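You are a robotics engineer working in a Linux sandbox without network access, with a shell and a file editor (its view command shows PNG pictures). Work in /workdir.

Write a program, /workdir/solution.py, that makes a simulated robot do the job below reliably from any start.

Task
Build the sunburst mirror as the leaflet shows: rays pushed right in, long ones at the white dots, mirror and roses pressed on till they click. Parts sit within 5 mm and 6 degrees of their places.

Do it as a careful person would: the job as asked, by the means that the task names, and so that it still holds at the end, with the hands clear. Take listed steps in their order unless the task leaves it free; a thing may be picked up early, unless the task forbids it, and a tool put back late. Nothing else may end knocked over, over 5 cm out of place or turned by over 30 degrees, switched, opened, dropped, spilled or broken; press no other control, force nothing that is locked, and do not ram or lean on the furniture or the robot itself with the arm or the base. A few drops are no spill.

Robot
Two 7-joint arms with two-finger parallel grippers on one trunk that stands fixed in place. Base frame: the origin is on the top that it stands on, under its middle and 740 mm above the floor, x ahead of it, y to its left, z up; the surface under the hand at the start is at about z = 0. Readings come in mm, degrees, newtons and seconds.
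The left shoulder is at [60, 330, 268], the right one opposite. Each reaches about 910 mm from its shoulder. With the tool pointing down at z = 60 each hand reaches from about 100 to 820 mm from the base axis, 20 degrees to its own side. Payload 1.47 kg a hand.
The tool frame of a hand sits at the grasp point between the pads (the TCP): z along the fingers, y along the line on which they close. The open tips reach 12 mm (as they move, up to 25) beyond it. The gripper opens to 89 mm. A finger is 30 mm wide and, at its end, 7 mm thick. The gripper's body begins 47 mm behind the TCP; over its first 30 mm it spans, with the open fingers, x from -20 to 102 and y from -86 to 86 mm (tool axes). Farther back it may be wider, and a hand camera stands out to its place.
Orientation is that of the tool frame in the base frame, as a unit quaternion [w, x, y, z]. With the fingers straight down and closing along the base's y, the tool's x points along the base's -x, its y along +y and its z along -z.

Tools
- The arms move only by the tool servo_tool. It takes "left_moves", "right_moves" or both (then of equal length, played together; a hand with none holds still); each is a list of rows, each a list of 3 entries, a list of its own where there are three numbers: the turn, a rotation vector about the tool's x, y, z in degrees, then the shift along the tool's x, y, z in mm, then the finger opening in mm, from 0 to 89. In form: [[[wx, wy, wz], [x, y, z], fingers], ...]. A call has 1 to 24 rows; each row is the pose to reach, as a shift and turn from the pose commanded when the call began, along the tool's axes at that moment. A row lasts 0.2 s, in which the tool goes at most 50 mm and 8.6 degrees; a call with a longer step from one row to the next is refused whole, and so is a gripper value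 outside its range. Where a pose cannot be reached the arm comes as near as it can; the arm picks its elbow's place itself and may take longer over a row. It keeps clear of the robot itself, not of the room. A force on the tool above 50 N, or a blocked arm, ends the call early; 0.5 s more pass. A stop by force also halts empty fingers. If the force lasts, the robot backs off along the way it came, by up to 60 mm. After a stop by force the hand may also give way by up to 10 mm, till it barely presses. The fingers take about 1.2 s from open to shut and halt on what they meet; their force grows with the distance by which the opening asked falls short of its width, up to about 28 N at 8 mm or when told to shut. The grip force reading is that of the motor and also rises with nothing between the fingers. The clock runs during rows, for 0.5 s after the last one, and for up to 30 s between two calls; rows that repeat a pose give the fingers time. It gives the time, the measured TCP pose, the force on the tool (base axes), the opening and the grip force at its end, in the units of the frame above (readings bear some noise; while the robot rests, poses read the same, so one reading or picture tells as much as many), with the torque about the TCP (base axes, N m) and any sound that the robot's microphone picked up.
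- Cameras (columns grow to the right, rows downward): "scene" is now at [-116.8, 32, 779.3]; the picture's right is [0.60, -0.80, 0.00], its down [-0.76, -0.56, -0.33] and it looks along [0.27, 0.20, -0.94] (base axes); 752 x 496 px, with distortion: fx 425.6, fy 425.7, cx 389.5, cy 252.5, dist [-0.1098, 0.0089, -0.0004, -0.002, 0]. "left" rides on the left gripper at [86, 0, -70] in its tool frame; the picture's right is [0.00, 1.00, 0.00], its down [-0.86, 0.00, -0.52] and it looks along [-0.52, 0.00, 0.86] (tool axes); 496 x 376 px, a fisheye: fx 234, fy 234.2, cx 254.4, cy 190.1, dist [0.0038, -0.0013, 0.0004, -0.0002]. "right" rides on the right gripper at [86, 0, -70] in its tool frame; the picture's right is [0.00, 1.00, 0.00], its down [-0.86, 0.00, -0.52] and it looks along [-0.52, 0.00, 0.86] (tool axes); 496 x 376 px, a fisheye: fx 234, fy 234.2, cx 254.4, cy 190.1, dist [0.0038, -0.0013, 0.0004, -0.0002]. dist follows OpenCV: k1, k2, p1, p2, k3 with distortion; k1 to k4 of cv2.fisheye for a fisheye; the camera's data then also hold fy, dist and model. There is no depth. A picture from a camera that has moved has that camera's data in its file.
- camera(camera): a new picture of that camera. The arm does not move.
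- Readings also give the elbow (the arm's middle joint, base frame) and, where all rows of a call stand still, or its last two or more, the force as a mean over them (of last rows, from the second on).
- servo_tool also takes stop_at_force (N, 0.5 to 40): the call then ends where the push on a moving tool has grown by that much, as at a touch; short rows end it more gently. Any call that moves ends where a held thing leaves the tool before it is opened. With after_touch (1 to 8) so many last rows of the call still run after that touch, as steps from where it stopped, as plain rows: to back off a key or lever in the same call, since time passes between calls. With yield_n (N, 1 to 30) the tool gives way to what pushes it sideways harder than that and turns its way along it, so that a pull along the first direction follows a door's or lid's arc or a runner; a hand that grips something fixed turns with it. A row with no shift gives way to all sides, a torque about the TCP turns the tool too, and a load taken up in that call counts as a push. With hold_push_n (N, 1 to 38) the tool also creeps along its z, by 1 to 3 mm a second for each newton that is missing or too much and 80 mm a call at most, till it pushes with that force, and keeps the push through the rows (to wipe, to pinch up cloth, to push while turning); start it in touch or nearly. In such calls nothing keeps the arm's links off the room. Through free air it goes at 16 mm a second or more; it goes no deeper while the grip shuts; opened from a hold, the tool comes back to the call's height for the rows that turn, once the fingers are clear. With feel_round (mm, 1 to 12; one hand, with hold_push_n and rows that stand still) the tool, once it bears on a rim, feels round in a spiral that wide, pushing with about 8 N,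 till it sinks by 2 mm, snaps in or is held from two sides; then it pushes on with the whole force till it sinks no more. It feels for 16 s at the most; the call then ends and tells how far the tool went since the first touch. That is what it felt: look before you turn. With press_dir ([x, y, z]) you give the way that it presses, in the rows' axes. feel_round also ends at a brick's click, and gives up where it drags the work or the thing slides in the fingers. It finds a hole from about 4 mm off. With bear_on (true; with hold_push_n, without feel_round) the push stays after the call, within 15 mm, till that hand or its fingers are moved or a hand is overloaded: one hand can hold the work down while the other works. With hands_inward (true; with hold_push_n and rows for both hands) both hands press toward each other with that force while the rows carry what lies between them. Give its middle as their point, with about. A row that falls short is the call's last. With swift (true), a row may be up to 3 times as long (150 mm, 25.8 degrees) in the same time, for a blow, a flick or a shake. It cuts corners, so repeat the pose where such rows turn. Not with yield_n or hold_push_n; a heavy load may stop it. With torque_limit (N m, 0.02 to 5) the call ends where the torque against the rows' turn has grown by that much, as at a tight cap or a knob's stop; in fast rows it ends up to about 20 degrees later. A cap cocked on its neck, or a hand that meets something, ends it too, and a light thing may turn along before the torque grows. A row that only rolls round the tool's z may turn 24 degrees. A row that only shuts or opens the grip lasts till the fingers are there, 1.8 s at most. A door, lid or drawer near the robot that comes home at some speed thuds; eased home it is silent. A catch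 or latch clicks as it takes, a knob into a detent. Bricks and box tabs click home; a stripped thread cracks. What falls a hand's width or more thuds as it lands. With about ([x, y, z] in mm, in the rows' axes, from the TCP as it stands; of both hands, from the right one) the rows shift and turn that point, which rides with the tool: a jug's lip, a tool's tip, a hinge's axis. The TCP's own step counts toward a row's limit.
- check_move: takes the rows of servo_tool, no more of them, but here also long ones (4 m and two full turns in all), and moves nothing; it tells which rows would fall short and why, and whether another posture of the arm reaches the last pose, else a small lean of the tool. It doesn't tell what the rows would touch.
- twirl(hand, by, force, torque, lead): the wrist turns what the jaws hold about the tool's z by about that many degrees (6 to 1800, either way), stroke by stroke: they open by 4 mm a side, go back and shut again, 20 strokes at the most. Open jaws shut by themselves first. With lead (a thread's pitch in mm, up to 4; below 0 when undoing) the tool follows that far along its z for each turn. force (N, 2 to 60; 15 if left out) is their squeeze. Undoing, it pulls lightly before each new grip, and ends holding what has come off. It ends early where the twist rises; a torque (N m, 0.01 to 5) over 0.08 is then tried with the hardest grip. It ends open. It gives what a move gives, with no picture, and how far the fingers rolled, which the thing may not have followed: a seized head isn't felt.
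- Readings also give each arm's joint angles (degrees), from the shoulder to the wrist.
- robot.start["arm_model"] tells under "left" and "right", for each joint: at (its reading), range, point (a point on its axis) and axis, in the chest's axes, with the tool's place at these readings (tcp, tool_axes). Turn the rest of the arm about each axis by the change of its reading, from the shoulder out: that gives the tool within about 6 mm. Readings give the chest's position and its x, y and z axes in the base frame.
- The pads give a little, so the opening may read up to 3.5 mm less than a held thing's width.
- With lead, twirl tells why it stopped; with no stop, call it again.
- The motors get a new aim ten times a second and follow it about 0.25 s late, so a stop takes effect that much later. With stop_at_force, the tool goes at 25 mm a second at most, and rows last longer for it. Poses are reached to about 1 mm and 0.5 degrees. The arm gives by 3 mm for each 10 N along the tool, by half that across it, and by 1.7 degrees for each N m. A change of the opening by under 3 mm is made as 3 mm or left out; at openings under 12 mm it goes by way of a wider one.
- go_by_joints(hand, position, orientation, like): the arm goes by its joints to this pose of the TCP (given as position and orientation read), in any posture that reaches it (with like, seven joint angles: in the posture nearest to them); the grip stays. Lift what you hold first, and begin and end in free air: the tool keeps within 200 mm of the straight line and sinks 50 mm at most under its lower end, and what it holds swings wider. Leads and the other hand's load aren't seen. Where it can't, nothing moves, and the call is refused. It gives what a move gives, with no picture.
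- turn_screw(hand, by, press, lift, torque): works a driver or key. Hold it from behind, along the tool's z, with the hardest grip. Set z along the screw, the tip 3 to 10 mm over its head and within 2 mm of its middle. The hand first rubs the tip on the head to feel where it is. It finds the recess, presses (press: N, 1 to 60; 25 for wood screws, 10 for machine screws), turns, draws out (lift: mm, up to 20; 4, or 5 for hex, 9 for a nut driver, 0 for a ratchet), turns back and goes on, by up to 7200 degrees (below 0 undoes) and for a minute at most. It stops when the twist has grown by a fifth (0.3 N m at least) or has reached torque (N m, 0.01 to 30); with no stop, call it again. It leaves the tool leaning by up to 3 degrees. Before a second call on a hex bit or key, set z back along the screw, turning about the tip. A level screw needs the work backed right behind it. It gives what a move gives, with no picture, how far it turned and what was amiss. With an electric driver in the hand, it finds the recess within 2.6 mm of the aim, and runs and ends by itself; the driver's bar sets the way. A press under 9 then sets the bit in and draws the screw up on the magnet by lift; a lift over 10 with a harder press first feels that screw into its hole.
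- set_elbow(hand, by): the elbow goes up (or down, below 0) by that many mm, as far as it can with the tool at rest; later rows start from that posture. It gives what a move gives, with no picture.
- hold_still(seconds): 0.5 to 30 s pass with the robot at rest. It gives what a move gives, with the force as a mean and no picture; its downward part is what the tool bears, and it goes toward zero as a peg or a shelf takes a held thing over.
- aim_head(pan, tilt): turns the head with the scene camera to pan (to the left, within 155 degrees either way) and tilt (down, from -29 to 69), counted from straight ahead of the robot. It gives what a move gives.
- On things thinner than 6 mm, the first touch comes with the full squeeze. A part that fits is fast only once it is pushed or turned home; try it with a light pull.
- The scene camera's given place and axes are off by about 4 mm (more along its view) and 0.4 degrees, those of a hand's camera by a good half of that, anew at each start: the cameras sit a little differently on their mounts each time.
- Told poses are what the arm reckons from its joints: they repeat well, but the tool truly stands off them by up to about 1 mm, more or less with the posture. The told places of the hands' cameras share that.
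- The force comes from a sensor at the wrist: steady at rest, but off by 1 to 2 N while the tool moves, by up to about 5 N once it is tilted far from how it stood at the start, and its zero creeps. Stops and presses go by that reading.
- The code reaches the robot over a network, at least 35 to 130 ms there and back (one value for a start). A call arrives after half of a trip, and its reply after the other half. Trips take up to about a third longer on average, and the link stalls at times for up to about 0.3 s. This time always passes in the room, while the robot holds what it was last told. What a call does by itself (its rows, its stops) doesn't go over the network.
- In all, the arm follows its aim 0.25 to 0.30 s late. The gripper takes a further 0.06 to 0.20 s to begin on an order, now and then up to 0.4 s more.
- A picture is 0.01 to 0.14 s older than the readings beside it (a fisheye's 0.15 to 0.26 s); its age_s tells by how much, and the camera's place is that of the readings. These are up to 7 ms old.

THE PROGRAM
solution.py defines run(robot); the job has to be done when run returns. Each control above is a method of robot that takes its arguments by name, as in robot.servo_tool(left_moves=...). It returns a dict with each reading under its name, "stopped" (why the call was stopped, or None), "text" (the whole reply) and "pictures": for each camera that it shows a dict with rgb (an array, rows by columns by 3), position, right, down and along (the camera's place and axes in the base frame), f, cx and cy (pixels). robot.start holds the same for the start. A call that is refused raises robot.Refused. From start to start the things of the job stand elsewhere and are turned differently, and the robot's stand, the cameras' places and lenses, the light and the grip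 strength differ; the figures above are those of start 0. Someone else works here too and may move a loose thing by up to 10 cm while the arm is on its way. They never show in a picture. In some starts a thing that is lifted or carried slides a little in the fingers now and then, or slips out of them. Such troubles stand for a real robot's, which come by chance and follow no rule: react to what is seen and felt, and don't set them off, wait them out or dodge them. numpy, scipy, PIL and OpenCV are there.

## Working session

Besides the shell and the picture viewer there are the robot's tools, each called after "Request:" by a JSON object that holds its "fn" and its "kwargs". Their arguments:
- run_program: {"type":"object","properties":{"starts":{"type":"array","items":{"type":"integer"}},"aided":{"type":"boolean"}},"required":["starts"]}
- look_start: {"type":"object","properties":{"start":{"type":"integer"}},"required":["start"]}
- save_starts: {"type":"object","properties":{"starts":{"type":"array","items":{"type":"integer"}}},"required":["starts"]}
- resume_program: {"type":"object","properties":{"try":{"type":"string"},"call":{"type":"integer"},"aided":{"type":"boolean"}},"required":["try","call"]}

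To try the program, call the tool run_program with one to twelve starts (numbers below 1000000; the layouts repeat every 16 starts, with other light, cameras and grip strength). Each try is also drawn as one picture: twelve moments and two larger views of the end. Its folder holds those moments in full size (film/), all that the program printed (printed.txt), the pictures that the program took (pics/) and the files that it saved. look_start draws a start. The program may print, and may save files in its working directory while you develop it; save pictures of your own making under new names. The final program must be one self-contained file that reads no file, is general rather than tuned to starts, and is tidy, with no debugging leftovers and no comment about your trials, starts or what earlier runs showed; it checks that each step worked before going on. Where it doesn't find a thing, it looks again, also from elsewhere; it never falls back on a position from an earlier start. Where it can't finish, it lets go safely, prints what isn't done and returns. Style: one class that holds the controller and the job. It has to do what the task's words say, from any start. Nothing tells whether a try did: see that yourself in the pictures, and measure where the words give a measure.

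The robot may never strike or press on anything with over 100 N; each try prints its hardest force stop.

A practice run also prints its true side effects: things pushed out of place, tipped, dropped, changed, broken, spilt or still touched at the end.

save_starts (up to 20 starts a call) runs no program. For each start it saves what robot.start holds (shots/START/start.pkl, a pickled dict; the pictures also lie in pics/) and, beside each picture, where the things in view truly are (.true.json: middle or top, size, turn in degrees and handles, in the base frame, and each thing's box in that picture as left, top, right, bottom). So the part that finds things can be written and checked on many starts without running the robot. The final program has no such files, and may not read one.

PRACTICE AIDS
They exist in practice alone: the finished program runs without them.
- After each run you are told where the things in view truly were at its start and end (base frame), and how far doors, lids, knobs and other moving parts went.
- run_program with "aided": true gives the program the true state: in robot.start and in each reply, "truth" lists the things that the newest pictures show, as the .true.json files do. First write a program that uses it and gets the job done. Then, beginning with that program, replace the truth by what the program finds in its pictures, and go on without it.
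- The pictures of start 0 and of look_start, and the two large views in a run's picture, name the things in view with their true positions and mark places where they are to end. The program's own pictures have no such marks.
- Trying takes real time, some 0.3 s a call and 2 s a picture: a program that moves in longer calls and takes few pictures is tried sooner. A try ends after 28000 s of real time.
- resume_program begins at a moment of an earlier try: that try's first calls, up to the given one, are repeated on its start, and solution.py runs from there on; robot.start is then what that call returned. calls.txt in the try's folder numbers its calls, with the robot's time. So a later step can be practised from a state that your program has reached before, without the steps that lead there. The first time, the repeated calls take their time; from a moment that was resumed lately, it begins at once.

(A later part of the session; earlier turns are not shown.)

```bash
cd /workdir; cat src/00_head.py src/10_geometry.py
```

```text
"""Builds the sunburst mirror: six long rays, six short rays, the mirror, then three roses.

The table is surveyed with all three cameras, the hub is carried to a place where the whole star
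fits, and each part is then found again close up, fitted and checked. Lengths are in mm and angles
in degrees, in the base frame unless said otherwise.
"""
from types import SimpleNamespace as Record

import cv2
import numpy as np
from scipy import ndimage
from scipy.optimize import least_squares
from scipy.sparse.csgraph import dijkstra
from scipy.spatial.transform import Rotation

HANDS = ("left", "right")
UP = np.array([0.0, 0.0, 1.0])

# The kit.
HUB_RADIUS, HUB_TOP = 66.0, 22.5
DOT_RING, DOT_Z = 60.0, 23.0
PEG_RING, PEG_TOP = 48.0, 33.0
HOLE_Z, HOLE_BOTTOM, HOLE_DEPTH = 12.3, 44.0, 22.0
ROD_RADIUS, RACK_Z, RACK_PITCH = 4.0, 18.0, 40.0
RAYS = {
    "long": Record(length=161.0, rod=136.0, head_at=149.0, head_radius=10.0, grip_at=82.0,
                   rails=(37.0, 121.0), colour="pink", width=8.0, opening=26, closing=0),
    "short": Record(length=106.0, rod=89.0, head_at=98.0, head_radius=8.0, grip_at=54.0,
                    rails=(25.0, 81.0), colour="white", width=8.0, opening=26, closing=0),
}
ROUND = {
    "hub": Record(radius=HUB_RADIUS, height=PEG_TOP, waist=24.5, grip_z=46.5, ground=21.5, width=10.0, opening=36, closing=0),
    "mirror": Record(radius=29.0, height=11.0, waist=6.0, grip_z=25.0, ground=1.0, width=57.6, opening=72, closing=0,
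                     pressing=44, hardest=38),
    "rose": Record(radius=16.5, height=29.0, waist=20.0, grip_z=27.0, ground=1.0, width=31.5, opening=48, closing=28,
                   pressing=0, hardest=17),
}
KIT = {**RAYS, **ROUND}
STAGES = ("long", "short", "mirror", "rose")
LEAFLET = Record(width=424.0, depth=202.0, ridge=137.0, height=270.0)
VASE = Record(radius=37.0, height=150.0, mouth=10.5)

# The robot. Link shapes are those of the right arm; the left arm is its mirror image.
SHOULDER = {"left": np.array([60.0, 330.0, 268.0]), "right": np.array([60.0, -330.0, 268.0])}
JOINT_SIGN = {"left": np.array([-1.0, 1, -1, 1, -1, 1, -1]), "right": np.ones(7)}
JOINT_LOW = np.array([-175.0, -116, -175, -3, -175, -95, -175])
JOINT_HIGH = np.array([175.0, 118, 175, 181, 175, 178, 175])
JOINT_OFFSET = np.array([[0, 0, 0], [0, 0, 0], [0, 0, 293], [52.5, 0, 0], [-77.5, 0, 342.5],
                         [0, 0, 0], [-76, 0, 97.0]])
FLANGE_TO_TCP, FINGER_TIP = 150.0, 25.0
LINK_CAPSULES = [
    (0, (0, 0, -250), (0, 0, 0), 48), (0, (0, 30, 0), (0, 50, 0), 48),
    (1, (0, 85, 0), (0, 85, 110), 40), (1, (0, 55, 115), (0, 0, 125), 44),
    (1, (0, 0, 160), (0, 0, 200), 44), (2, (20, 20, -50), (45, 40, -10), 42),
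    (2, (52, 0, 0), (52, -65, 0), 42), (3, (-25, -65, 30), (-77, -65, 90), 38),
    (3, (-77, 0, 100), (-77, 0, 180), 44), (4, (0, -5, -135), (0, -15, -100), 40),
    (4, (0, -60, -80), (0, -60, 0), 34), (5, (0, -10, 0), (0, 20, 0), 42),
    (5, (-76, 0, -5), (-76, 0, 70), 42), (6, (0, 0, -135), (0, 0, -95), 38),
    (6, (0, -28, -72), (0, 28, -72), 30), (6, (50, 0, -82), (88, 0, -76), 22),
    (6, (-42, 0, -92), (-42, 0, -92), 25),
]
MAST_CAPSULES = [((0, 0, 0), (0, 0, 20), 52), ((-75, 0, 70), (60, 0, 70), 30),
                 ((0, 0, 80), (-100, 0, 750), 28), ((-110, 0, 780), (-110, 0, 820), 75)]
SURVEYING = (-30.0, 0, 115, 0, 89, 0)  # all joints but the first
PARKED = np.array([-90.0, -5, 0, 95, 0, 90, 0])
CAMERA_AT = np.array([86.0, 0, -70])
ARM_GIVE, GRIP_GIVE = 0.25, 0.3  # mm for each newton: the arm sideways, a held ray at its tip

# The way of working.
SAFE_Z = 60.0  # all that lies on the table is lower
LANE = 25.0  # a ray sets out this far from its place
ENTRY = 7.0  # at this depth a ray's tip is past the funnel of its hole
OVERSHOOT = 0.4  # a ray is pushed this much past the bottom of its hole
FLATS = 8.25  # a rod that reads wider is gripped across its edges, and so is turned wrong for its hole
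GOOD_FIT, WORST_FIT = 2.3, 3.4  # a ray is pushed till it is off its place by less than the first, and again from the second
BLOCKED = 150.0  # the cost of a lane that can't be used, so that the hub has to be turned
PATIENCE = 18  # steps in a row that may pass without another part getting home
MOST_STEPS, MOST_TROUBLES = 110, 12


# ---------------------------------------------------------------- geometry

def norm(vectors):
    return np.linalg.norm(vectors, axis=-1)


def wrap(angle, period=360.0):
    return (angle + period / 2) % period - period / 2


def heading(yaw):
    """Level unit vectors at these angles."""
    yaw = np.radians(yaw)
    return np.stack([np.cos(yaw), np.sin(yaw), np.zeros_like(yaw)], -1)


def yaw_of(vector):
    return np.degrees(np.arctan2(vector[..., 1], vector[..., 0]))


def at_height(point, z):
    return np.array([point[0], point[1], z], float)


def turn(axis, angle):
    """Rotation matrices about x (0), y (1) or z (2), for any array of angles."""
    angle = np.radians(angle)
    i, j = (axis + 1) % 3, (axis + 2) % 3
    matrix = np.zeros(np.shape(angle) + (3, 3))
    matrix[..., axis, axis] = 1
    matrix[..., i, i] = matrix[..., j, j] = np.cos(angle)
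    matrix[..., j, i] = np.sin(angle)
    matrix[..., i, j] = -matrix[..., j, i]
    return matrix


def tool_down(yaw, pitch=0.0, roll=0.0):
    """Tool axes with the fingers down and the camera's side toward yaw, then leaned."""
    return turn(2, yaw) @ turn(0, 180.0) @ turn(1, pitch) @ turn(0, roll)


def segment_distance(points, start, end):
    along = np.subtract(end, start)
    offset = points - start
    share = np.clip(offset @ along / max(along @ along, 1e-9), 0, 1)
    return norm(offset - share[..., None] * along)


def forward_kinematics(hand, joints):
    """Origins and axes of the seven links for each row of joint angles; the last is the tool."""
    angles = np.atleast_2d(joints) * JOINT_SIGN[hand]
    origin, axes = np.tile(SHOULDER[hand], (len(angles), 1)), np.eye(3)
    origins, frames = [], []
    for j in range(7):
        origin = origin + axes @ JOINT_OFFSET[j]
        axes = axes @ turn(1 if j % 2 else 2, angles[:, j])
        origins.append(origin)
        frames.append(axes)
    origins[-1] = origin + FLANGE_TO_TCP * axes[:, :, 2]
    frames[-1] = axes * [-1, -1, 1]
    return np.stack(origins, 1), np.stack(frames, 1)


def inverse_kinematics(hand, position, axes):
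    """All postures that put the tool at this pose, for a sweep of the last joint."""
    q7 = np.arange(-162.0, 163, 6)
    wrist_axes = (axes * [-1, -1, 1]) @ turn(2, -q7)
    wrist = position - FLANGE_TO_TCP * axes[:, 2] - wrist_axes @ JOINT_OFFSET[6]
    back = np.einsum("nji,nj->ni", wrist_axes, SHOULDER[hand] - wrist)
    upper, fore = JOINT_OFFSET[2] + JOINT_OFFSET[3], JOINT_OFFSET[4]
    straight = np.arctan2(upper[0], upper[2]) - np.arctan2(fore[0], fore[2])
    found = []
    with np.errstate(invalid="ignore"):
        bend = (norm(back) ** 2 - upper @ upper - fore @ fore) / (2 * norm(upper) * norm(fore))
        q4 = np.degrees(np.arccos(bend) + straight)
        arm = turn(1, -q4) @ -upper - fore
        spread = np.arccos(arm[:, 2] / np.hypot(back[:, 0], back[:, 2]))
        for wrist_side in (1, -1):
            q6 = np.degrees(np.arctan2(-back[:, 0], back[:, 2]) + wrist_side * spread)
            q5 = -yaw_of(np.einsum("nij,nj->ni", turn(1, q6), back) * np.sign(arm[:, :1]))
            top = wrist_axes @ turn(1, -q6) @ turn(2, -q5) @ turn(1, -q4)
            for side in (1, -1):
                q1, q3 = yaw_of(side * top[:, :, 2]), yaw_of(side * top[:, 2] * [-1, 1, 0])
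                q2 = side * np.degrees(np.arccos(top[:, 2, 2]))
                found.append(np.stack([q1, q2, q3, q4, q5, q6, q7], 1))
        joints = wrap(np.concatenate(found) * JOINT_SIGN[hand])
        return joints[joint_room(joints) > 0]


def joint_room(joints):
    """Degrees to spare before a joint comes near its end or the elbow near straight."""
    room = np.minimum(joints - JOINT_LOW, JOINT_HIGH - joints).min(-1) - 8
    return np.minimum(room, 2 * (joints[..., 3] - 40))


def wrist_side(joints):
    """Which way round the wrist is: 0 as a rule, else 1 or -1. It can't change over with a load held upright."""
    return np.where(joints[..., 5] > 0, 0, np.sign(joints[..., 4]))


def follow(hand, joints, position, axes):
    """The postures in which a short straight tool move ends: the least change of the joints."""
    for _ in range(2):
        origins, frames = forward_kinematics(hand, joints)
        spin = np.stack([frames[:, j, :, 1 if j % 2 else 2] for j in range(7)], 1)
        spin = spin * JOINT_SIGN[hand][:, None]
        rates = np.concatenate([np.cross(spin, origins[:, -1:] - origins), 200 * spin], 2)
        twist = Rotation.from_matrix(axes @ frames[:, -1].transpose(0, 2, 1)).as_rotvec()
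        error = np.concatenate([position - origins[:, -1], 200 * twist], 1)[..., None]
        step = rates @ np.linalg.solve(rates.transpose(0, 2, 1) @ rates + 9 * np.eye(6), error)
        joints = joints + np.degrees(step[..., 0])
    return joints


def capsule_balls(start, end, radius):
    count = int(np.ceil(norm(np.subtract(end, start)) / 43)) + 1
    return [(*centre, radius) for centre in np.linspace(start, end, count)]


def arm_balls(hand, opening, load=()):
    """Balls that fill an arm and its load, each with its link and the gaps it is to keep."""
    half, drawn = opening / 2, FINGER_TIP - finger_reach(opening)
    fingers = [(0, side * (half + y), z, 17) for side in (1, -1) for y, z in ((-4, 8 - drawn), (4, -22 - drawn), (26, -54))]
    rows = [(link, *ball, 22 if link < 4 else 12, 25) for link, *capsule in LINK_CAPSULES for ball in capsule_balls(*capsule)]
    rows += [(6, *ball, 3, 16) for ball in fingers] + [(6, *ball, 0, 0) for ball in load]
    rows = np.array(rows)
    return Record(link=rows[:, 0].astype(int), centre=rows[:, 1:4] * np.where(rows[:, :1] < 6, [1, JOINT_SIGN[hand][0], 1], 1),
                  radius=rows[:, 4], gap=rows[:, 5], own_gap=rows[:, 6])


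def place_balls(hand, joints, balls):
    origins, frames = forward_kinematics(hand, joints)
    return origins[:, balls.link] + np.einsum("nbij,bj->nbi", frames[:, balls.link], balls.centre)


def all_distances(first, second):
    """Distances between each of the first points and each of the second."""
    square = (first ** 2).sum(-1)[..., None] + (second ** 2).sum(-1)[..., None, :]
    return np.sqrt(np.abs(square - 2 * first @ np.swapaxes(second, -1, -2)))


def finger_reach(opening):
    """How far the finger tips stand beyond the TCP; they draw back as they open."""
    return np.interp(opening, [0, 40, 58, 75, 89], [FINGER_TIP, FINGER_TIP, 23.5, 19.5, 13])


def finger_balls(opening):
    """Balls (x, y, z, radius in the tool frame) that fill the two fingers."""
    half, tip = opening / 2, finger_reach(opening)
    balls = [(x, half + 3.5, tip - 4, 4) for x in (-11.5, -4, 4, 11.5)]
    balls += [(x, half + 6, tip - 23, 6.5) for x in (-9, 0, 9)]
    balls += [(x, half + 8, tip - 45, 10) for x in (-6, 6)] + [(0, half + 26, -54, 18)]
    return np.concatenate([balls, np.multiply(balls, [1, -1, 1, 1])])


def leaflet_distance(leaflet, points):
    """Distance from the tent-shaped leaflet, below zero inside it."""
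    back, side, z = np.moveaxis((points - leaflet.foot) @ turn(2, leaflet.yaw), -1, 0)
    rear = LEAFLET.depth - LEAFLET.ridge
    faces = np.max([(LEAFLET.ridge * z - LEAFLET.height * back) / np.hypot(LEAFLET.ridge, LEAFLET.height),
                    (rear * z + LEAFLET.height * (back - LEAFLET.depth)) / np.hypot(rear, LEAFLET.height),
                    z - LEAFLET.height], 0)
    ends = np.abs(side) - LEAFLET.width / 2
    return np.where(np.minimum(faces, ends) > 0, np.hypot(faces, ends), np.maximum(faces, ends))


def table_inset(table, points):
    """How far points lie inside the table's edges, below zero beyond them."""
    local = ((points - table.centre) @ turn(2, table.yaw))[..., :2]
    return (table.half - np.abs(local)).min(-1)


def outline(part):
    """A part as upright slabs with round ends: (start, end, radius, top), in the plane."""
    if part.kind in ROUND:
        shape, centre = ROUND[part.kind], part.at[:2]
        return [(centre, centre, shape.radius, HUB_TOP if part.kind == "hub" else part.at[2] + shape.height)]
    ray = RAYS[part.kind]
    head = part.at + ray.head_at * part.axis
    return [(part.at[:2], head[:2], ROD_RADIUS, head[2] + ROD_RADIUS),
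            (head[:2], head[:2], ray.head_radius + 1, head[2] + ray.head_radius)]


def lane(seat):
    """The slabs over which a ray and the fingers pass on the way to its seat."""
    ray = RAYS[seat.kind]
    spans = (0, ray.rod, ROD_RADIUS), (ray.head_at, ray.head_at + LANE, ray.head_radius + 1), (ray.grip_at, ray.grip_at + LANE, 21)
    return [((seat.at + start * seat.axis)[:2], (seat.at + end * seat.axis)[:2], radius, 0) for start, end, radius in spans]


def hub_shift(first, second):
    """About how far apart the rays of two hubs lie."""
    return norm(first.at - second.at) + 2.5 * abs(wrap(first.yaw - second.yaw, 60))


def slab_distance(slabs, points):
    """Distance in the plane from the nearest slab."""
    distance = np.full(points.shape[:-1], 1000.0)
    for start, end, radius, _ in slabs:
        distance = np.minimum(distance, segment_distance(points[..., :2], start, end) - radius)
    return distance


def finger_gap(slabs, position, axes, opening):
    """The least distance between the fingers and any slab."""
    balls = finger_balls(opening)
    centres = position + balls[:, :3] @ axes.T
    return min([(np.maximum(segment_distance(centres[:, :2], start, end) - radius, centres[:, 2] - top) - balls[:, 3]).min()
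                for start, end, radius, top in slabs if segment_distance(position[:2], start, end) < radius + 90], default=50)


def middle_of(part):
    return part.at + part.axis * RAYS[part.kind].length / 2 if part.kind in RAYS else part.at


def part_balls(part):
    """Balls (x, y, z, radius) that fill a part."""
    if part.kind in RAYS:
        ray = RAYS[part.kind]
        rod = [(*(part.at + along * part.axis), 6) for along in np.linspace(5, ray.rod - 15, 5)]
        return np.array(rod + [(*(part.at + ray.head_at * part.axis), ray.head_radius + 2)])
    if part.kind == "rose":
        return np.array([(*(part.at + 16 * UP), 17)])
    rim = ROUND[part.kind].radius - 9
    return np.array([(*(part.at + 10 * UP + rim * way), 10) for way in heading(np.arange(0, 360, 30 if rim > 30 else 60))])


def grasp_styles(kind):
    """Ways to hold a part. Only plain ones serve for fitting it; those of one family hold it alike."""
    if kind in RAYS:
        styles = [Record(spin=spin, pitch=pitch, roll=roll, slide=slide, family=(spin, pitch),
                         plain=not (roll or slide) and abs(pitch) < 20,
                         cost=spin / 180 * 10 + abs(roll) * 0.9 + abs(pitch) * 0.6 + abs(slide) * 0.6)
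                  for spin in (0, 180) for pitch in (0, 15, -15, 30, -30) for roll in (0, 10, -10, 20, -20)
                  for slide in (0, 25, -25) if not (slide and roll)]
    else:
        styles = [Record(spin=spin, pitch=pitch, roll=0, slide=0, family=0, plain=not pitch, cost=abs(pitch) * 0.7)
                  for spin in range(0, 360, 30) for pitch in (0, 14, -14, 28, -28, 42, -42)]
    return sorted(styles, key=lambda style: style.cost)


def grasp_pose(part, style):
    """The tool's position and axes for holding a part in this style, with the finger tips off the ground."""
    if part.kind in RAYS:
        forward = part.axis * (1 if style.spin else -1)
        axes = tool_down(yaw_of(forward), np.degrees(np.arcsin(forward[2])), style.roll) @ turn(1, style.pitch)
        contact = part.at + (RAYS[part.kind].grip_at + style.slide) * part.axis
        depth, ground, opening = FINGER_TIP - 8, 1.0, 18
    else:
        shape = ROUND[part.kind]
        axes = tool_down(part.yaw + style.spin, style.pitch)
        contact = part.at + shape.waist * UP + 7 * np.sign(style.pitch) * axes[:, 0]
        depth, ground, opening = shape.grip_z - shape.waist, part.at[2] + shape.ground, shape.width
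    lowest = (finger_reach(opening) - depth) * -axes[2, 2] + 15 * abs(axes[2, 0]) + (opening / 2 + 7) * abs(axes[2, 1])
    depth += max(ground - (contact[2] - lowest), 0) / -axes[2, 2]
    return (contact - depth * axes[:, 2], axes) if depth <= finger_reach(opening) - 2.5 * (part.kind in RAYS) else None
```

```bash
cd /workdir; sed -n 1,480p src/30_class.py
```

```text
class SunburstBuilder:
    """The controller and the job. A step that doesn't work raises RuntimeError and is tried anew."""

    def __init__(self, robot):
        self.robot = robot
        self.state = dict(robot.start)
        self.random = np.random.default_rng(1)
        self.opening = dict.fromkeys(HANDS, 89.0)
        self.aim = {hand: self.position(hand) for hand in HANDS}
        self.mounts = {}
        self.uncalibrated = list(HANDS)
        self.stages_begun = [STAGES[0]]
        self.scene = None
        self.hub = None
        self.site = None
        self.loose = []
        self.held = None
        self.clicked = False
        self.places = [Record(kind=kind, angle=angle, filled=False, home=False, gap=0.0)
                       for kind, angles in (("long", range(0, 360, 60)), ("short", range(30, 360, 60)),
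                                            ("mirror", [0]), ("rose", range(0, 360, 120))) for angle in angles]

    # ------------------------------------------------------------ readings and plain moves

    def drive(self, hand, aim, control, /, **arguments):
        """Runs a control that takes a tool to aim and keeps its readings. Tells whether it ended at a touch."""
        self.state = getattr(self.robot, control)(**arguments)
        stopped, short = bool(self.state["stopped"]), "out of reach" in self.state["text"]
        self.aim[hand] = self.position(hand) if stopped or short else aim
        heard = [line for line in self.state["text"].splitlines() if line.startswith("heard")]
        self.clicked |= any("snap" in line or "click" in line for line in heard)
        if self.held and not self.grips(self.held.hand):
            kind, self.held = self.held.part.kind, None
            raise RuntimeError(f"a part ({kind}) slipped out of the fingers")
        if stopped and "stop_at_force" not in arguments or short and norm(self.position(hand) - aim) > 3:
            raise RuntimeError(f"the {hand} arm did not get there")
        return stopped

    def position(self, hand):
        return np.array(self.state[f"{hand}_position"], float)

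    def axes(self, hand):
        return Rotation.from_quat(np.roll(self.state[f"{hand}_orientation"], -1)).as_matrix()

    def joints(self, hand):
        return np.array(self.state[f"{hand}_joint angles"], float)

    def width(self, hand):
        return self.state[f"{hand}_grip_width"]

    def force(self, hand):
        return np.array(self.state.get(f"{hand}_mean force", self.state[f"{hand}_ft_force"]), float)

    def grips(self, hand):
        return self.width(hand) > 3 and self.state[f"{hand}_grip_force"] > 3

    def move(self, hand, *points, axes=None, pace=25.0, rest=0, **options):
        """Takes the tool straight through these points, at most pace mm a row, and rests for some rows."""
        start, start_axes = self.aim[hand], self.axes(hand)
        twist = Rotation.from_matrix(start_axes.T @ (start_axes if axes is None else axes)).as_rotvec(degrees=True)
        legs = list(zip([start, *points], points))
        pace = max(pace, sum(norm(end - begin) for begin, end in legs) / (24 - rest - len(legs)))
        track = [point for begin, end in legs
                 for point in np.linspace(begin, end, int(max(norm(end - begin) / pace, norm(twist) / 8)) + 2)[1:]]
        rows = [[(twist * (i + 1) / len(track)).tolist(), ((point - start) @ start_axes).tolist(), self.opening[hand]]
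                for i, point in enumerate(track)]
        return self.drive(hand, points[-1], "servo_tool", **{f"{hand}_moves": rows + rows[-1:] * rest}, **options)

    def feel(self, hand, point):
        """Takes the tool gently to a point close by and gives the force on it at rest."""
        self.move(hand, point, pace=3, rest=3)
        return self.force(hand)

    def set_fingers(self, hand, opening):
        if opening != self.opening[hand]:
            self.opening[hand] = float(opening)
            self.move(hand, self.aim[hand])

    def look(self, camera):
        view = read_picture(self.robot.camera(camera=camera)["pictures"][camera])
        return remount(view, self.mounts.get(camera, np.zeros(6)))

    # ------------------------------------------------------------ what stands where

    def seated(self, place, hub=None):
        """The part that belongs at this place of the hub, as it sits there."""
        hub = hub or self.hub
        way = heading(hub.yaw + place.angle)
        if place.kind in RAYS:
            return Record(kind=place.kind, at=hub.at + HOLE_BOTTOM * way + HOLE_Z * UP, axis=way)
        return Record(kind=place.kind, at=hub.at + PEG_RING * way * (place.kind == "rose") + HUB_TOP * UP,
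                      yaw=hub.yaw + place.angle)

    def fitted(self):
        return [self.seated(place) for place in self.places if place.filled]

    def fixed_slabs(self):
        feet = [(np.zeros(2), np.zeros(2), 52.0, 40.0)]
        for base in SHOULDER.values():
            feet += [(base[:2], base[:2], 64.0, 14.0), (base[:2], base[:2] - (75, 0), 24.0, 70.0)]
        return sum(self.scene.racks.values(), feet)

    def slabs(self, without=None):
        """Outlines of all that stands low on the table."""
        parts = [self.hub, *self.loose, *self.fitted()]
        slabs = [slab for part in parts if part is not without for slab in outline(part)]
        if without is not self.hub:
            pegs = self.hub.at + PEG_RING * heading(self.hub.yaw + np.arange(0, 360, 60))
            slabs += [(peg[:2], peg[:2], 3.0, PEG_TOP) for peg in pegs]
        return slabs + self.fixed_slabs()

    def free_room(self, slabs):
        """A function that tells how far points on the table are from these slabs and all tall things."""
        grid = self.scene.table.grid
        tall = [(at[:2], at[:2], radius, 0) for at, radius in self.scene.tall]
        room = np.min([slab_distance(slabs + tall, grid), leaflet_distance(self.scene.leaflet, grid), self.to_wall(grid)], 0)
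        return lambda points: ndimage.map_coordinates(room, np.moveaxis((points - grid[0, 0])[..., :2] / 4, -1, 0), order=1)

    def to_wall(self, points):
        return self.scene.table.half.min() - (points - self.scene.table.centre) @ self.scene.leaflet.to_wall

    def clearances(self, hand, joints, balls, other_joints=PARKED):
        """For each posture, the mm to spare toward the arm itself, other tall things, leaflet, wall and ground."""
        other = HANDS[hand == "left"]
        other_balls = arm_balls(other, 89)
        things = [ball for capsule in MAST_CAPSULES for ball in capsule_balls(*capsule)]
        things += [ball for at, radius in self.scene.tall for ball in capsule_balls(at, at + 135 * UP, radius)]
        things += [(*at_height(SHOULDER[hand] - (70, 0, 0), 40), 30)]
        things = np.vstack([things, np.c_[place_balls(other, other_joints, other_balls)[0], other_balls.radius + 22]])
        centres = place_balls(hand, joints, balls)
        near, far, moving = balls.link <= 3, balls.link >= 4, balls.link >= 1
        apart = balls.link[far] - balls.link[near, None]
        needed = balls.radius[near, None] + (balls.radius + balls.own_gap)[far]
        needed = needed + 21 * ((apart == 3) & (balls.link[far] == 4)) - 1000 * (apart < 3) - 1000 * ((apart == 3) & (balls.link[far] > 4))
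        own = (all_distances(centres[:, near], centres[:, far]) - needed).min((1, 2))
        centres, size, arm = centres[:, moving], (balls.radius + balls.gap)[moving], balls.gap[moving] > 10
        ground = np.interp(table_inset(self.scene.table, centres), [-260, -110], [300, 25])
        return np.stack([own, ((all_distances(centres, things[:, :3]) - things[:, 3]).min(2) - size).min(1),
                         (leaflet_distance(self.scene.leaflet, centres) - size - 4 * arm).min(1),
                         (self.to_wall(centres) - size).min(1), 3 * (centres[..., 2] - size - ground)[:, arm].min(1),
                         2 * joint_room(np.atleast_2d(joints))], 1)

    # ------------------------------------------------------------ planning and travelling

    def plan_reach(self, hand, path, axes, balls, side=None):
        """The best posture at the path's end from which the tool can move all along the path, or None."""
        joints = inverse_kinematics(hand, path[0], axes)
        spare = np.full((len(joints), 6), 1000.0)
        for i, point in enumerate(path):
            if not len(joints):
                return None
            if i:
                joints = follow(hand, follow(hand, joints, (path[i - 1] + point) / 2, axes), point, axes)
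            spare = np.minimum(spare, self.clearances(hand, joints, balls))
            cost = 30 * np.exp(-np.maximum(spare, 0) / 16).sum(1) + 0.03 * np.abs(joints[:, [2, 4]]).sum(1)
            cost += 0.015 * np.abs(joints - self.joints(hand)).sum(1) + 20 * (joints[:, 5] < 0)
            good = (spare.min(1) > 0) & (np.abs(joints[:, 5]) > 10) & (side is None or wrist_side(joints) == side)
            keep = [k for k in np.argsort(cost) if good[k]][:12]
            joints, spare, cost = joints[keep], spare[keep], cost[keep]
        if not len(joints):
            return None
        return Record(hand=hand, joints=joints[0], cost=cost[0], path=path, axes=axes, balls=balls)

    def plan_grasp(self, hand, part, style, slabs, hub=None):
        """A plan to take a part or to put it there; with a hub, to fit it after a look at that hub."""
        pose = grasp_pose(part, style)
        if pose is None:
            return None
        position, axes = pose
        opening = KIT[part.kind].width + 10 if hub else KIT[part.kind].opening
        gap = finger_gap(slabs, position, axes, opening)
        if gap < 1:
            return None
        path = [position, position + 12 * UP - 62 * axes[:, 2]]
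        if hub:
            out = position + LANE * part.axis if part.kind in RAYS else position
            sight = axes @ (-0.26, 0, 0.97)
            eye = hub.at + HUB_TOP * UP + sight * (position[2] + 135) / sight[2]
            path = [position, out, out + 76 * UP, eye - axes @ CAMERA_AT]
        load = part_balls(part)
        load[:, :3] = (load[:, :3] - position) @ axes
        balls = arm_balls(hand, opening if hub else max(opening, 44), load)
        plan = self.plan_reach(hand, path, axes, balls, 0 if hub else None)
        if plan:
            plan.style, plan.cost = style, plan.cost + style.cost + 25 * np.exp(-gap / 3)
        return plan

    def plan_grasps(self, part, slabs, hands=HANDS, hub=None, plain=True):
        """The best plan for each hand and family of grasps that is worth having."""
        plans = {}
        for hand in hands:
            if norm((middle_of(part) - SHOULDER[hand])[:2]) > 900:
                continue
            for style in grasp_styles(part.kind):
                key = hand, style.family if plain else None
                if (style.plain or not plain) and (key not in plans or style.cost + 8 < plans[key].cost):
                    plan = self.plan_grasp(hand, part, style, slabs, hub)
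                    if plan and (key not in plans or plan.cost < plans[key].cost):
                        plans[key] = plan
        return plans

    def plan_route(self, hand, goal, direct):
        """Postures that lead to the goal with all clear between them, a load kept low and over the table."""
        start, other = self.joints(hand), self.joints(HANDS[hand == "left"])
        load = self.held.balls if self.held and self.held.hand == hand else ()
        balls = arm_balls(hand, max(self.width(hand), self.opening[hand]), load)

        def spare(joints, ceiling):
            centres = place_balls(hand, joints, balls)
            limits = [(centres[..., 2] - balls.radius)[:, balls.link == 6].min(1) - SAFE_Z + 15]
            if len(load):
                middle = centres[:, -len(load):].mean(1)
                limits += [ceiling - middle[:, 2], table_inset(self.scene.table, middle) / 3,
                           2 * (joints[:, 5] * np.sign(start[5]) - 6)]
                if self.held.part is self.hub:
                    upright = forward_kinematics(hand, joints)[1][:, -1, 2] @ self.held.axes[2]
                    limits.append(45 - 3 * np.degrees(np.arccos(np.minimum(upright, 1))))
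            return np.column_stack([self.clearances(hand, joints, balls, other), *limits])

        for spread, margin, ceiling in ((0, 15, 170), (20, 15, 170), (40, 15, 220), (60, 8, 400), (80, 2, 900), (80, 0, 900)):
            ends = spare(np.array([start, goal]), ceiling)

            def clear(joints):
                away = np.abs(joints[:, None] - [start, goal]).max(2)
                wanted = np.minimum(margin, (ends - 3 + 0.15 * away[..., None]).min(1))
                return (spare(joints, ceiling) >= wanted).all(1)

            nodes = np.array([start, goal])
            if spread:
                vias = start + self.random.uniform(-0.1, 1.1, (900, 1)) * (goal - start) + self.random.normal(0, spread, (900, 7))
                vias[::3] = np.where(self.random.random((300, 7)) < 0.5, start, goal) + self.random.normal(0, spread / 4, (300, 7))
                origins, frames = forward_kinematics(hand, vias[:600])
                level = np.c_[origins[:, -1, :2], self.random.uniform(115, min(ceiling, 450), 600)]
                vias[:600] = follow(hand, vias[:600], level, tool_down(yaw_of(frames[:, -1, :, 0])))
                nodes = np.vstack([nodes, self.random.permutation(vias[clear(vias)])[:160]])
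            lengths = norm(nodes[:, None] - nodes) + 30
            lengths[0, 1] = lengths[1, 0] = lengths[0, 1] if direct else np.inf
            checked = set()
            for _ in range(700):
                before = dijkstra(lengths, indices=1, return_predecessors=True)[1]
                route = [0]
                while route[-1] != 1 and before[0] >= 0:
                    route.append(before[route[-1]])
                if len(route) == 1:
                    break
                for a, b in (leg for leg in zip(route, route[1:]) if leg not in checked):
                    if not clear(np.linspace(nodes[a], nodes[b], int(lengths[a, b] / 4))).all():
                        lengths[a, b] = lengths[b, a] = np.inf
                        break
                    checked.add((a, b))
                else:
                    return nodes[route[1:]]
        raise RuntimeError(f"the {hand} arm has no clear way")

    def swing(self, hand, goal):
        """Turns the joints straight to the goal, in pieces short enough for go_by_joints."""
        start = self.joints(hand)
        origins, frames = forward_kinematics(hand, np.linspace(start, goal, 15))
        track = origins[:, -1]
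        if segment_distance(track, track[0], track[-1]).max() > 120 or track[:, 2].min() < track[[0, -1], 2].min() - 30:
            self.swing(hand, (start + goal) / 2)
            self.swing(hand, goal)
        else:
            self.drive(hand, track[-1], "go_by_joints", hand=hand, position=track[-1].tolist(), like=goal.tolist(),
                       orientation=np.roll(Rotation.from_matrix(frames[-1, -1]).as_quat(), 1).tolist())

    def travel(self, hand, goal):
        """Brings an arm into a posture, after the other has made room; by a detour if a way is refused."""
        other = HANDS[hand == "left"]
        if goal is not PARKED and norm(self.position(other) - forward_kinematics(other, PARKED)[0][0, -1]) > 10:
            self.travel(other, PARKED)
        for attempt in range(5):
            try:
                for via in self.plan_route(hand, goal, direct=not attempt):
                    self.swing(hand, via)
                return
            except self.robot.Refused:
                continue
        raise RuntimeError(f"all ways of the {hand} arm were refused")

    def view_from_above(self, target, height, hands, yaw, sight):
        """A hand's picture from that height, with the target along sight in the tool's axes; or None."""
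        plans = []
        for lean in (0, 20, 40):
            for hand in hands:
                outward = turn(2, yaw_of(target - SHOULDER[hand]))
                for spin in range(-180, 180, 30):
                    axes = outward @ turn(1, -lean) @ outward.T @ tool_down(yaw + spin)
                    eye = target + axes @ sight * height / min(axes[2] @ sight, -0.7)
                    plan = self.plan_reach(hand, [eye - axes @ CAMERA_AT], axes, arm_balls(hand, 89))
                    if plan and plan.path[0][2] > SAFE_Z + 45 and axes[2] @ sight < -0.65:
                        plan.cost += 0.3 * abs(spin)
                        plans.append(plan)
            if plans:
                plan = min(plans, key=lambda plan: plan.cost)
                self.travel(plan.hand, plan.joints)
                self.set_fingers(plan.hand, 89)
                return self.look(plan.hand)
        return None

    # ------------------------------------------------------------ finding things

    def survey(self):
        """Pictures of the whole table from both hands, held high, and from the head; each time from elsewhere."""
        views, offset = [], self.random.uniform(-42, 0) if self.scene else 0
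        go = self.travel if self.scene else self.swing
        for hand in HANDS:
            for azimuth in np.array([30, -17, -64, -111]) + offset:
                posture = np.array([azimuth, *SURVEYING])
                if not self.scene or self.clearances(hand, posture, arm_balls(hand, 89)).min() > 30:
                    go(hand, posture)
                    self.set_fingers(hand, 89)
                    views.append(self.look(hand))
            go(hand, PARKED)
        for pan in (-75, 0, 75):
            self.robot.aim_head(pan=pan + wrap(2 * offset, 84), tilt=68)
            views.append(self.look("scene"))
        return views

    def explore(self):
        """Finds the parts; the first time also the table, the leaflet, the racks and whatever else stands about."""
        for hand in () if self.scene else HANDS:
            azimuth = yaw_of(self.position(hand) - SHOULDER[hand]) * JOINT_SIGN[hand][0]
            self.move(hand, at_height(self.position(hand), 400), pace=40)
            self.swing(hand, np.array([azimuth, *SURVEYING]))
        views = self.survey()
        if not self.scene:
            table = find_table(views)
            self.scene = Record(table=table, leaflet=find_leaflet(table), racks={}, tall=[])
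        hubs = self.search(views, "hub", 1)
        if not hubs:
            raise RuntimeError("the hub was not found")
        if self.hub:
            hubs[0].yaw = self.hub.yaw + wrap(hubs[0].yaw - self.hub.yaw, 60)
        self.hub = hubs[0]
        if self.site and hub_shift(self.hub, self.site) < 200:
            self.inspect([place for place in self.places if place.kind in self.stages_begun])
        self.loose = [part for kind in STAGES for part in self.search(
            views, kind, sum(place.kind == kind and not place.filled for place in self.places))]
        if not self.site:
            self.scene.racks = find_racks(self.scene.table, self.loose)
            self.note_tall_things(views)
            self.site = self.choose_site()

    def note_tall_things(self, views):
        """Finds what else stands on the table, with a closer look at whatever is not made out."""
        self.scene.tall = find_tall_things(views, self.scene.table, self.scene.leaflet, self.slabs())
        closer = [self.view_from_above(at + 100 * UP, 370, HANDS, yaw_of(at), (-0.4, 0, 0.92))
                  for at, radius in self.scene.tall if radius > VASE.radius]
        if any(closer):
            self.scene.tall = find_tall_things([*views, *filter(None, closer)], self.scene.table, self.scene.leaflet, self.slabs())

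    def search(self, views, kind, count):
        """So many loose parts of a kind. While any is missing, more views are added from elsewhere."""
        while True:
            parts = merge_sightings([seen for view in views[:count * len(views)] for seen in spot(view, self.scene, kind)
                                     if not any(self.is_fitted(view, seen, place) for place in self.places)])
            if len(parts) >= count or len(views) > 30:
                return parts[:count]
            views += self.survey()

    def is_fitted(self, view, seen, place):
        """Whether a sighting is of the part that sits at this place of the hub."""
        if not place.filled or place.kind != seen.kind:
            return False
        part = self.seated(place)
        if seen.kind in RAYS:
            return seen.axis @ part.axis > 0.98 and norm((seen.at - part.at - place.gap * part.axis)[:2]) < 24
        return norm((along_sight(view, part.at + 19 * UP, 19) - seen.at)[:2]) < 24

    def calibrate(self, hand):
        """Finds how this hand's camera sits on its mount, from views all round the hub."""
        views, hubs = [], []
        for yaw, height, aside in ((-135, 170, 0.0), (-45, 260, 0.3), (45, 170, 0.0), (135, 260, -0.3), (135, 170, 0.3)):
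            view = self.view_from_above(self.hub.at + HUB_TOP * UP, height, [hand], yaw_of(self.hub.at - SHOULDER[hand]) + yaw, (-0.4, aside, 0.92))
            hub = view and measure_hub(view, self.scene, self.hub.yaw)
            if hub:
                if hubs and norm(hub.at - hubs[0].at) > 15:
                    raise RuntimeError("the hub has moved")
                views.append(view)
                hubs.append(hub)
        self.uncalibrated.remove(hand)
        if len(views) >= 3:
            self.mounts[hand] = fit_mount(views, hubs)
            self.see_hub(remount(views[-1], self.mounts[hand]))

    def see_hub(self, view):
        """Takes the hub's exact place from a view, and tells how far its rim has moved."""
        hub = measure_hub(view, self.scene, self.hub.yaw)
        if not hub:
            raise RuntimeError("the hub is not where it was")
        moved = norm(hub.at - self.hub.at) + abs(np.radians(hub.yaw - self.hub.yaw)) * HUB_RADIUS
        self.hub.at, self.hub.yaw = hub.at, hub.yaw
        return moved

    def see_part(self, view, part):
        """Takes a loose part's exact place from a view, and tells how far it has moved."""
        if part is self.hub:
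            return self.see_hub(view)
        seen = min(spot(view, self.scene, part.kind), key=lambda seen: norm(middle_of(seen) - middle_of(part)), default=None)
        if seen and norm((middle_of(seen) - middle_of(part))[:2]) < 24:
            seen = measure_ray(view, seen, self.resting_heights(seen)) if part.kind in RAYS else measure_round(view, seen)
            if seen:
                moved = max(norm(seen.at - part.at), norm(middle_of(seen) - middle_of(part)))
                vars(part).update(vars(seen))
                return moved
        raise RuntimeError(f"a part ({part.kind}) is not where it was")

    def resting_heights(self, ray):
        """The pairs of heights at which this loose ray's tip and head may lie."""
        racked, flat = (RACK_Z, RACK_Z), (ROD_RADIUS, RAYS[ray.kind].head_radius)
        if self.is_racked(ray):
            return [racked]
        near_rack = slab_distance(sum(self.scene.racks.values(), []), part_balls(ray)).min() < 10
        return [flat, racked] if near_rack or ray.kind not in self.scene.racks else [flat]

    # ------------------------------------------------------------ choosing where to work

    def to_tall_things(self, points):
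        """The level distance from all that stands higher than a carried part."""
        posts = [*self.scene.tall, *((at, 50) for at in SHOULDER.values())]
        things = [(at[:2], at[:2], radius, 0) for at, radius in posts] + [(np.array([-75, 0]), np.array([60, 0]), 30, 0)]
        return np.min([leaflet_distance(self.scene.leaflet, points + SAFE_Z * UP), self.to_wall(points),
                       slab_distance(things, points)], 0)

    def awkwardness(self, hand, points):
        """A quick guess at the cost of working at these points with the fingers down."""
        reach = norm((points - SHOULDER[hand])[..., :2])
        return (np.interp(reach, [150, 200, 260, 620, 720, 780], [120, 25, 0, 0, 30, 200])
                + np.interp(self.to_tall_things(points), [30, 70, 140], [200, 25, 0]))

    def working_ground(self):
        """The slabs that have to be free round the hub's site."""
        seats = [self.seated(place, self.site) for place in self.places if place.kind in RAYS]
        return outline(self.site) + [slab for seat in seats for slab in lane(seat)]

    def guess_sites(self, room, at, yaw, least):
        """Those of these places where the star has so much room at this yaw, each with a quick guess at its cost."""
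        table = self.scene.table
        at = at[(room(at) > HUB_RADIUS) & (table_inset(table, at) > 150)]

        def spare(slabs):
            return np.min([room(at + at_height(point, 0)) - radius for start, end, radius, _ in slabs
                           for point in np.linspace(start, end, int(norm(end - start) / 15) + 1)], 0)

        tightest, grounds, efforts = np.inf, [], []
        for place in self.places[:12]:
            seat, ray = self.seated(place, Record(at=np.zeros(3), yaw=yaw)), RAYS[place.kind]
            grip, head = (at + seat.at + far * seat.axis for far in (ray.grip_at + LANE / 2, ray.head_at))
            tightest = np.minimum(tightest, np.minimum(spare(outline(seat)), table_inset(table, head) - 3))
            free = spare(lane(seat))
            grounds.append(np.where(free > 2, 70 * np.exp(-free / 8), np.inf))
            efforts.append(np.min([self.awkwardness(hand, grip) + self.relay_cost(hand, place.kind) for hand in HANDS], 0))
        lanes = np.add(grounds, efforts)
        cost = 400 * np.exp(-tightest / 8)
        turning = np.interp(self.to_tall_things(at), [150, 225], [600, 400])
        guess = cost + np.minimum(lanes, BLOCKED).sum(0) + turning * (lanes > BLOCKED).any(0)
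        return [Record(kind="hub", at=at[i], yaw=yaw, cost=cost[i], guess=guess[i], turning=turning[i],
                       grounds=[ground[i] for ground in grounds], lanes=[]) for i in np.flatnonzero(tightest > least)]

    def is_racked(self, part):
        if part.kind not in self.scene.racks:
            return False
        return slab_distance(self.scene.racks[part.kind], part.at + RAYS[part.kind].rails[1] * part.axis) < 8

    def choose_site(self):
        """The place and turn for the hub, with the lanes along which rays can be pushed in there."""
        slabs = self.fixed_slabs() + [slab for part in self.loose if self.is_racked(part) for slab in outline(part)]
        room = self.free_room(slabs)
        rough = [site for yaw in range(0, 60, 5) for site in self.guess_sites(room, self.scene.table.grid[::2, ::2], yaw, -3)]
        tried, good = [], []
        for guess in sorted(rough, key=lambda site: site.guess):
            if any(hub_shift(guess, other) < 24 + 4 * len(tried) for other in tried):
                continue
            fine = [site for yaw in guess.yaw + np.arange(-3, 3.1, 1.5)
                    for site in self.guess_sites(room, level_grid(guess.at, 6, 2.0), yaw, 3.5)]
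            if not fine:
                continue
```

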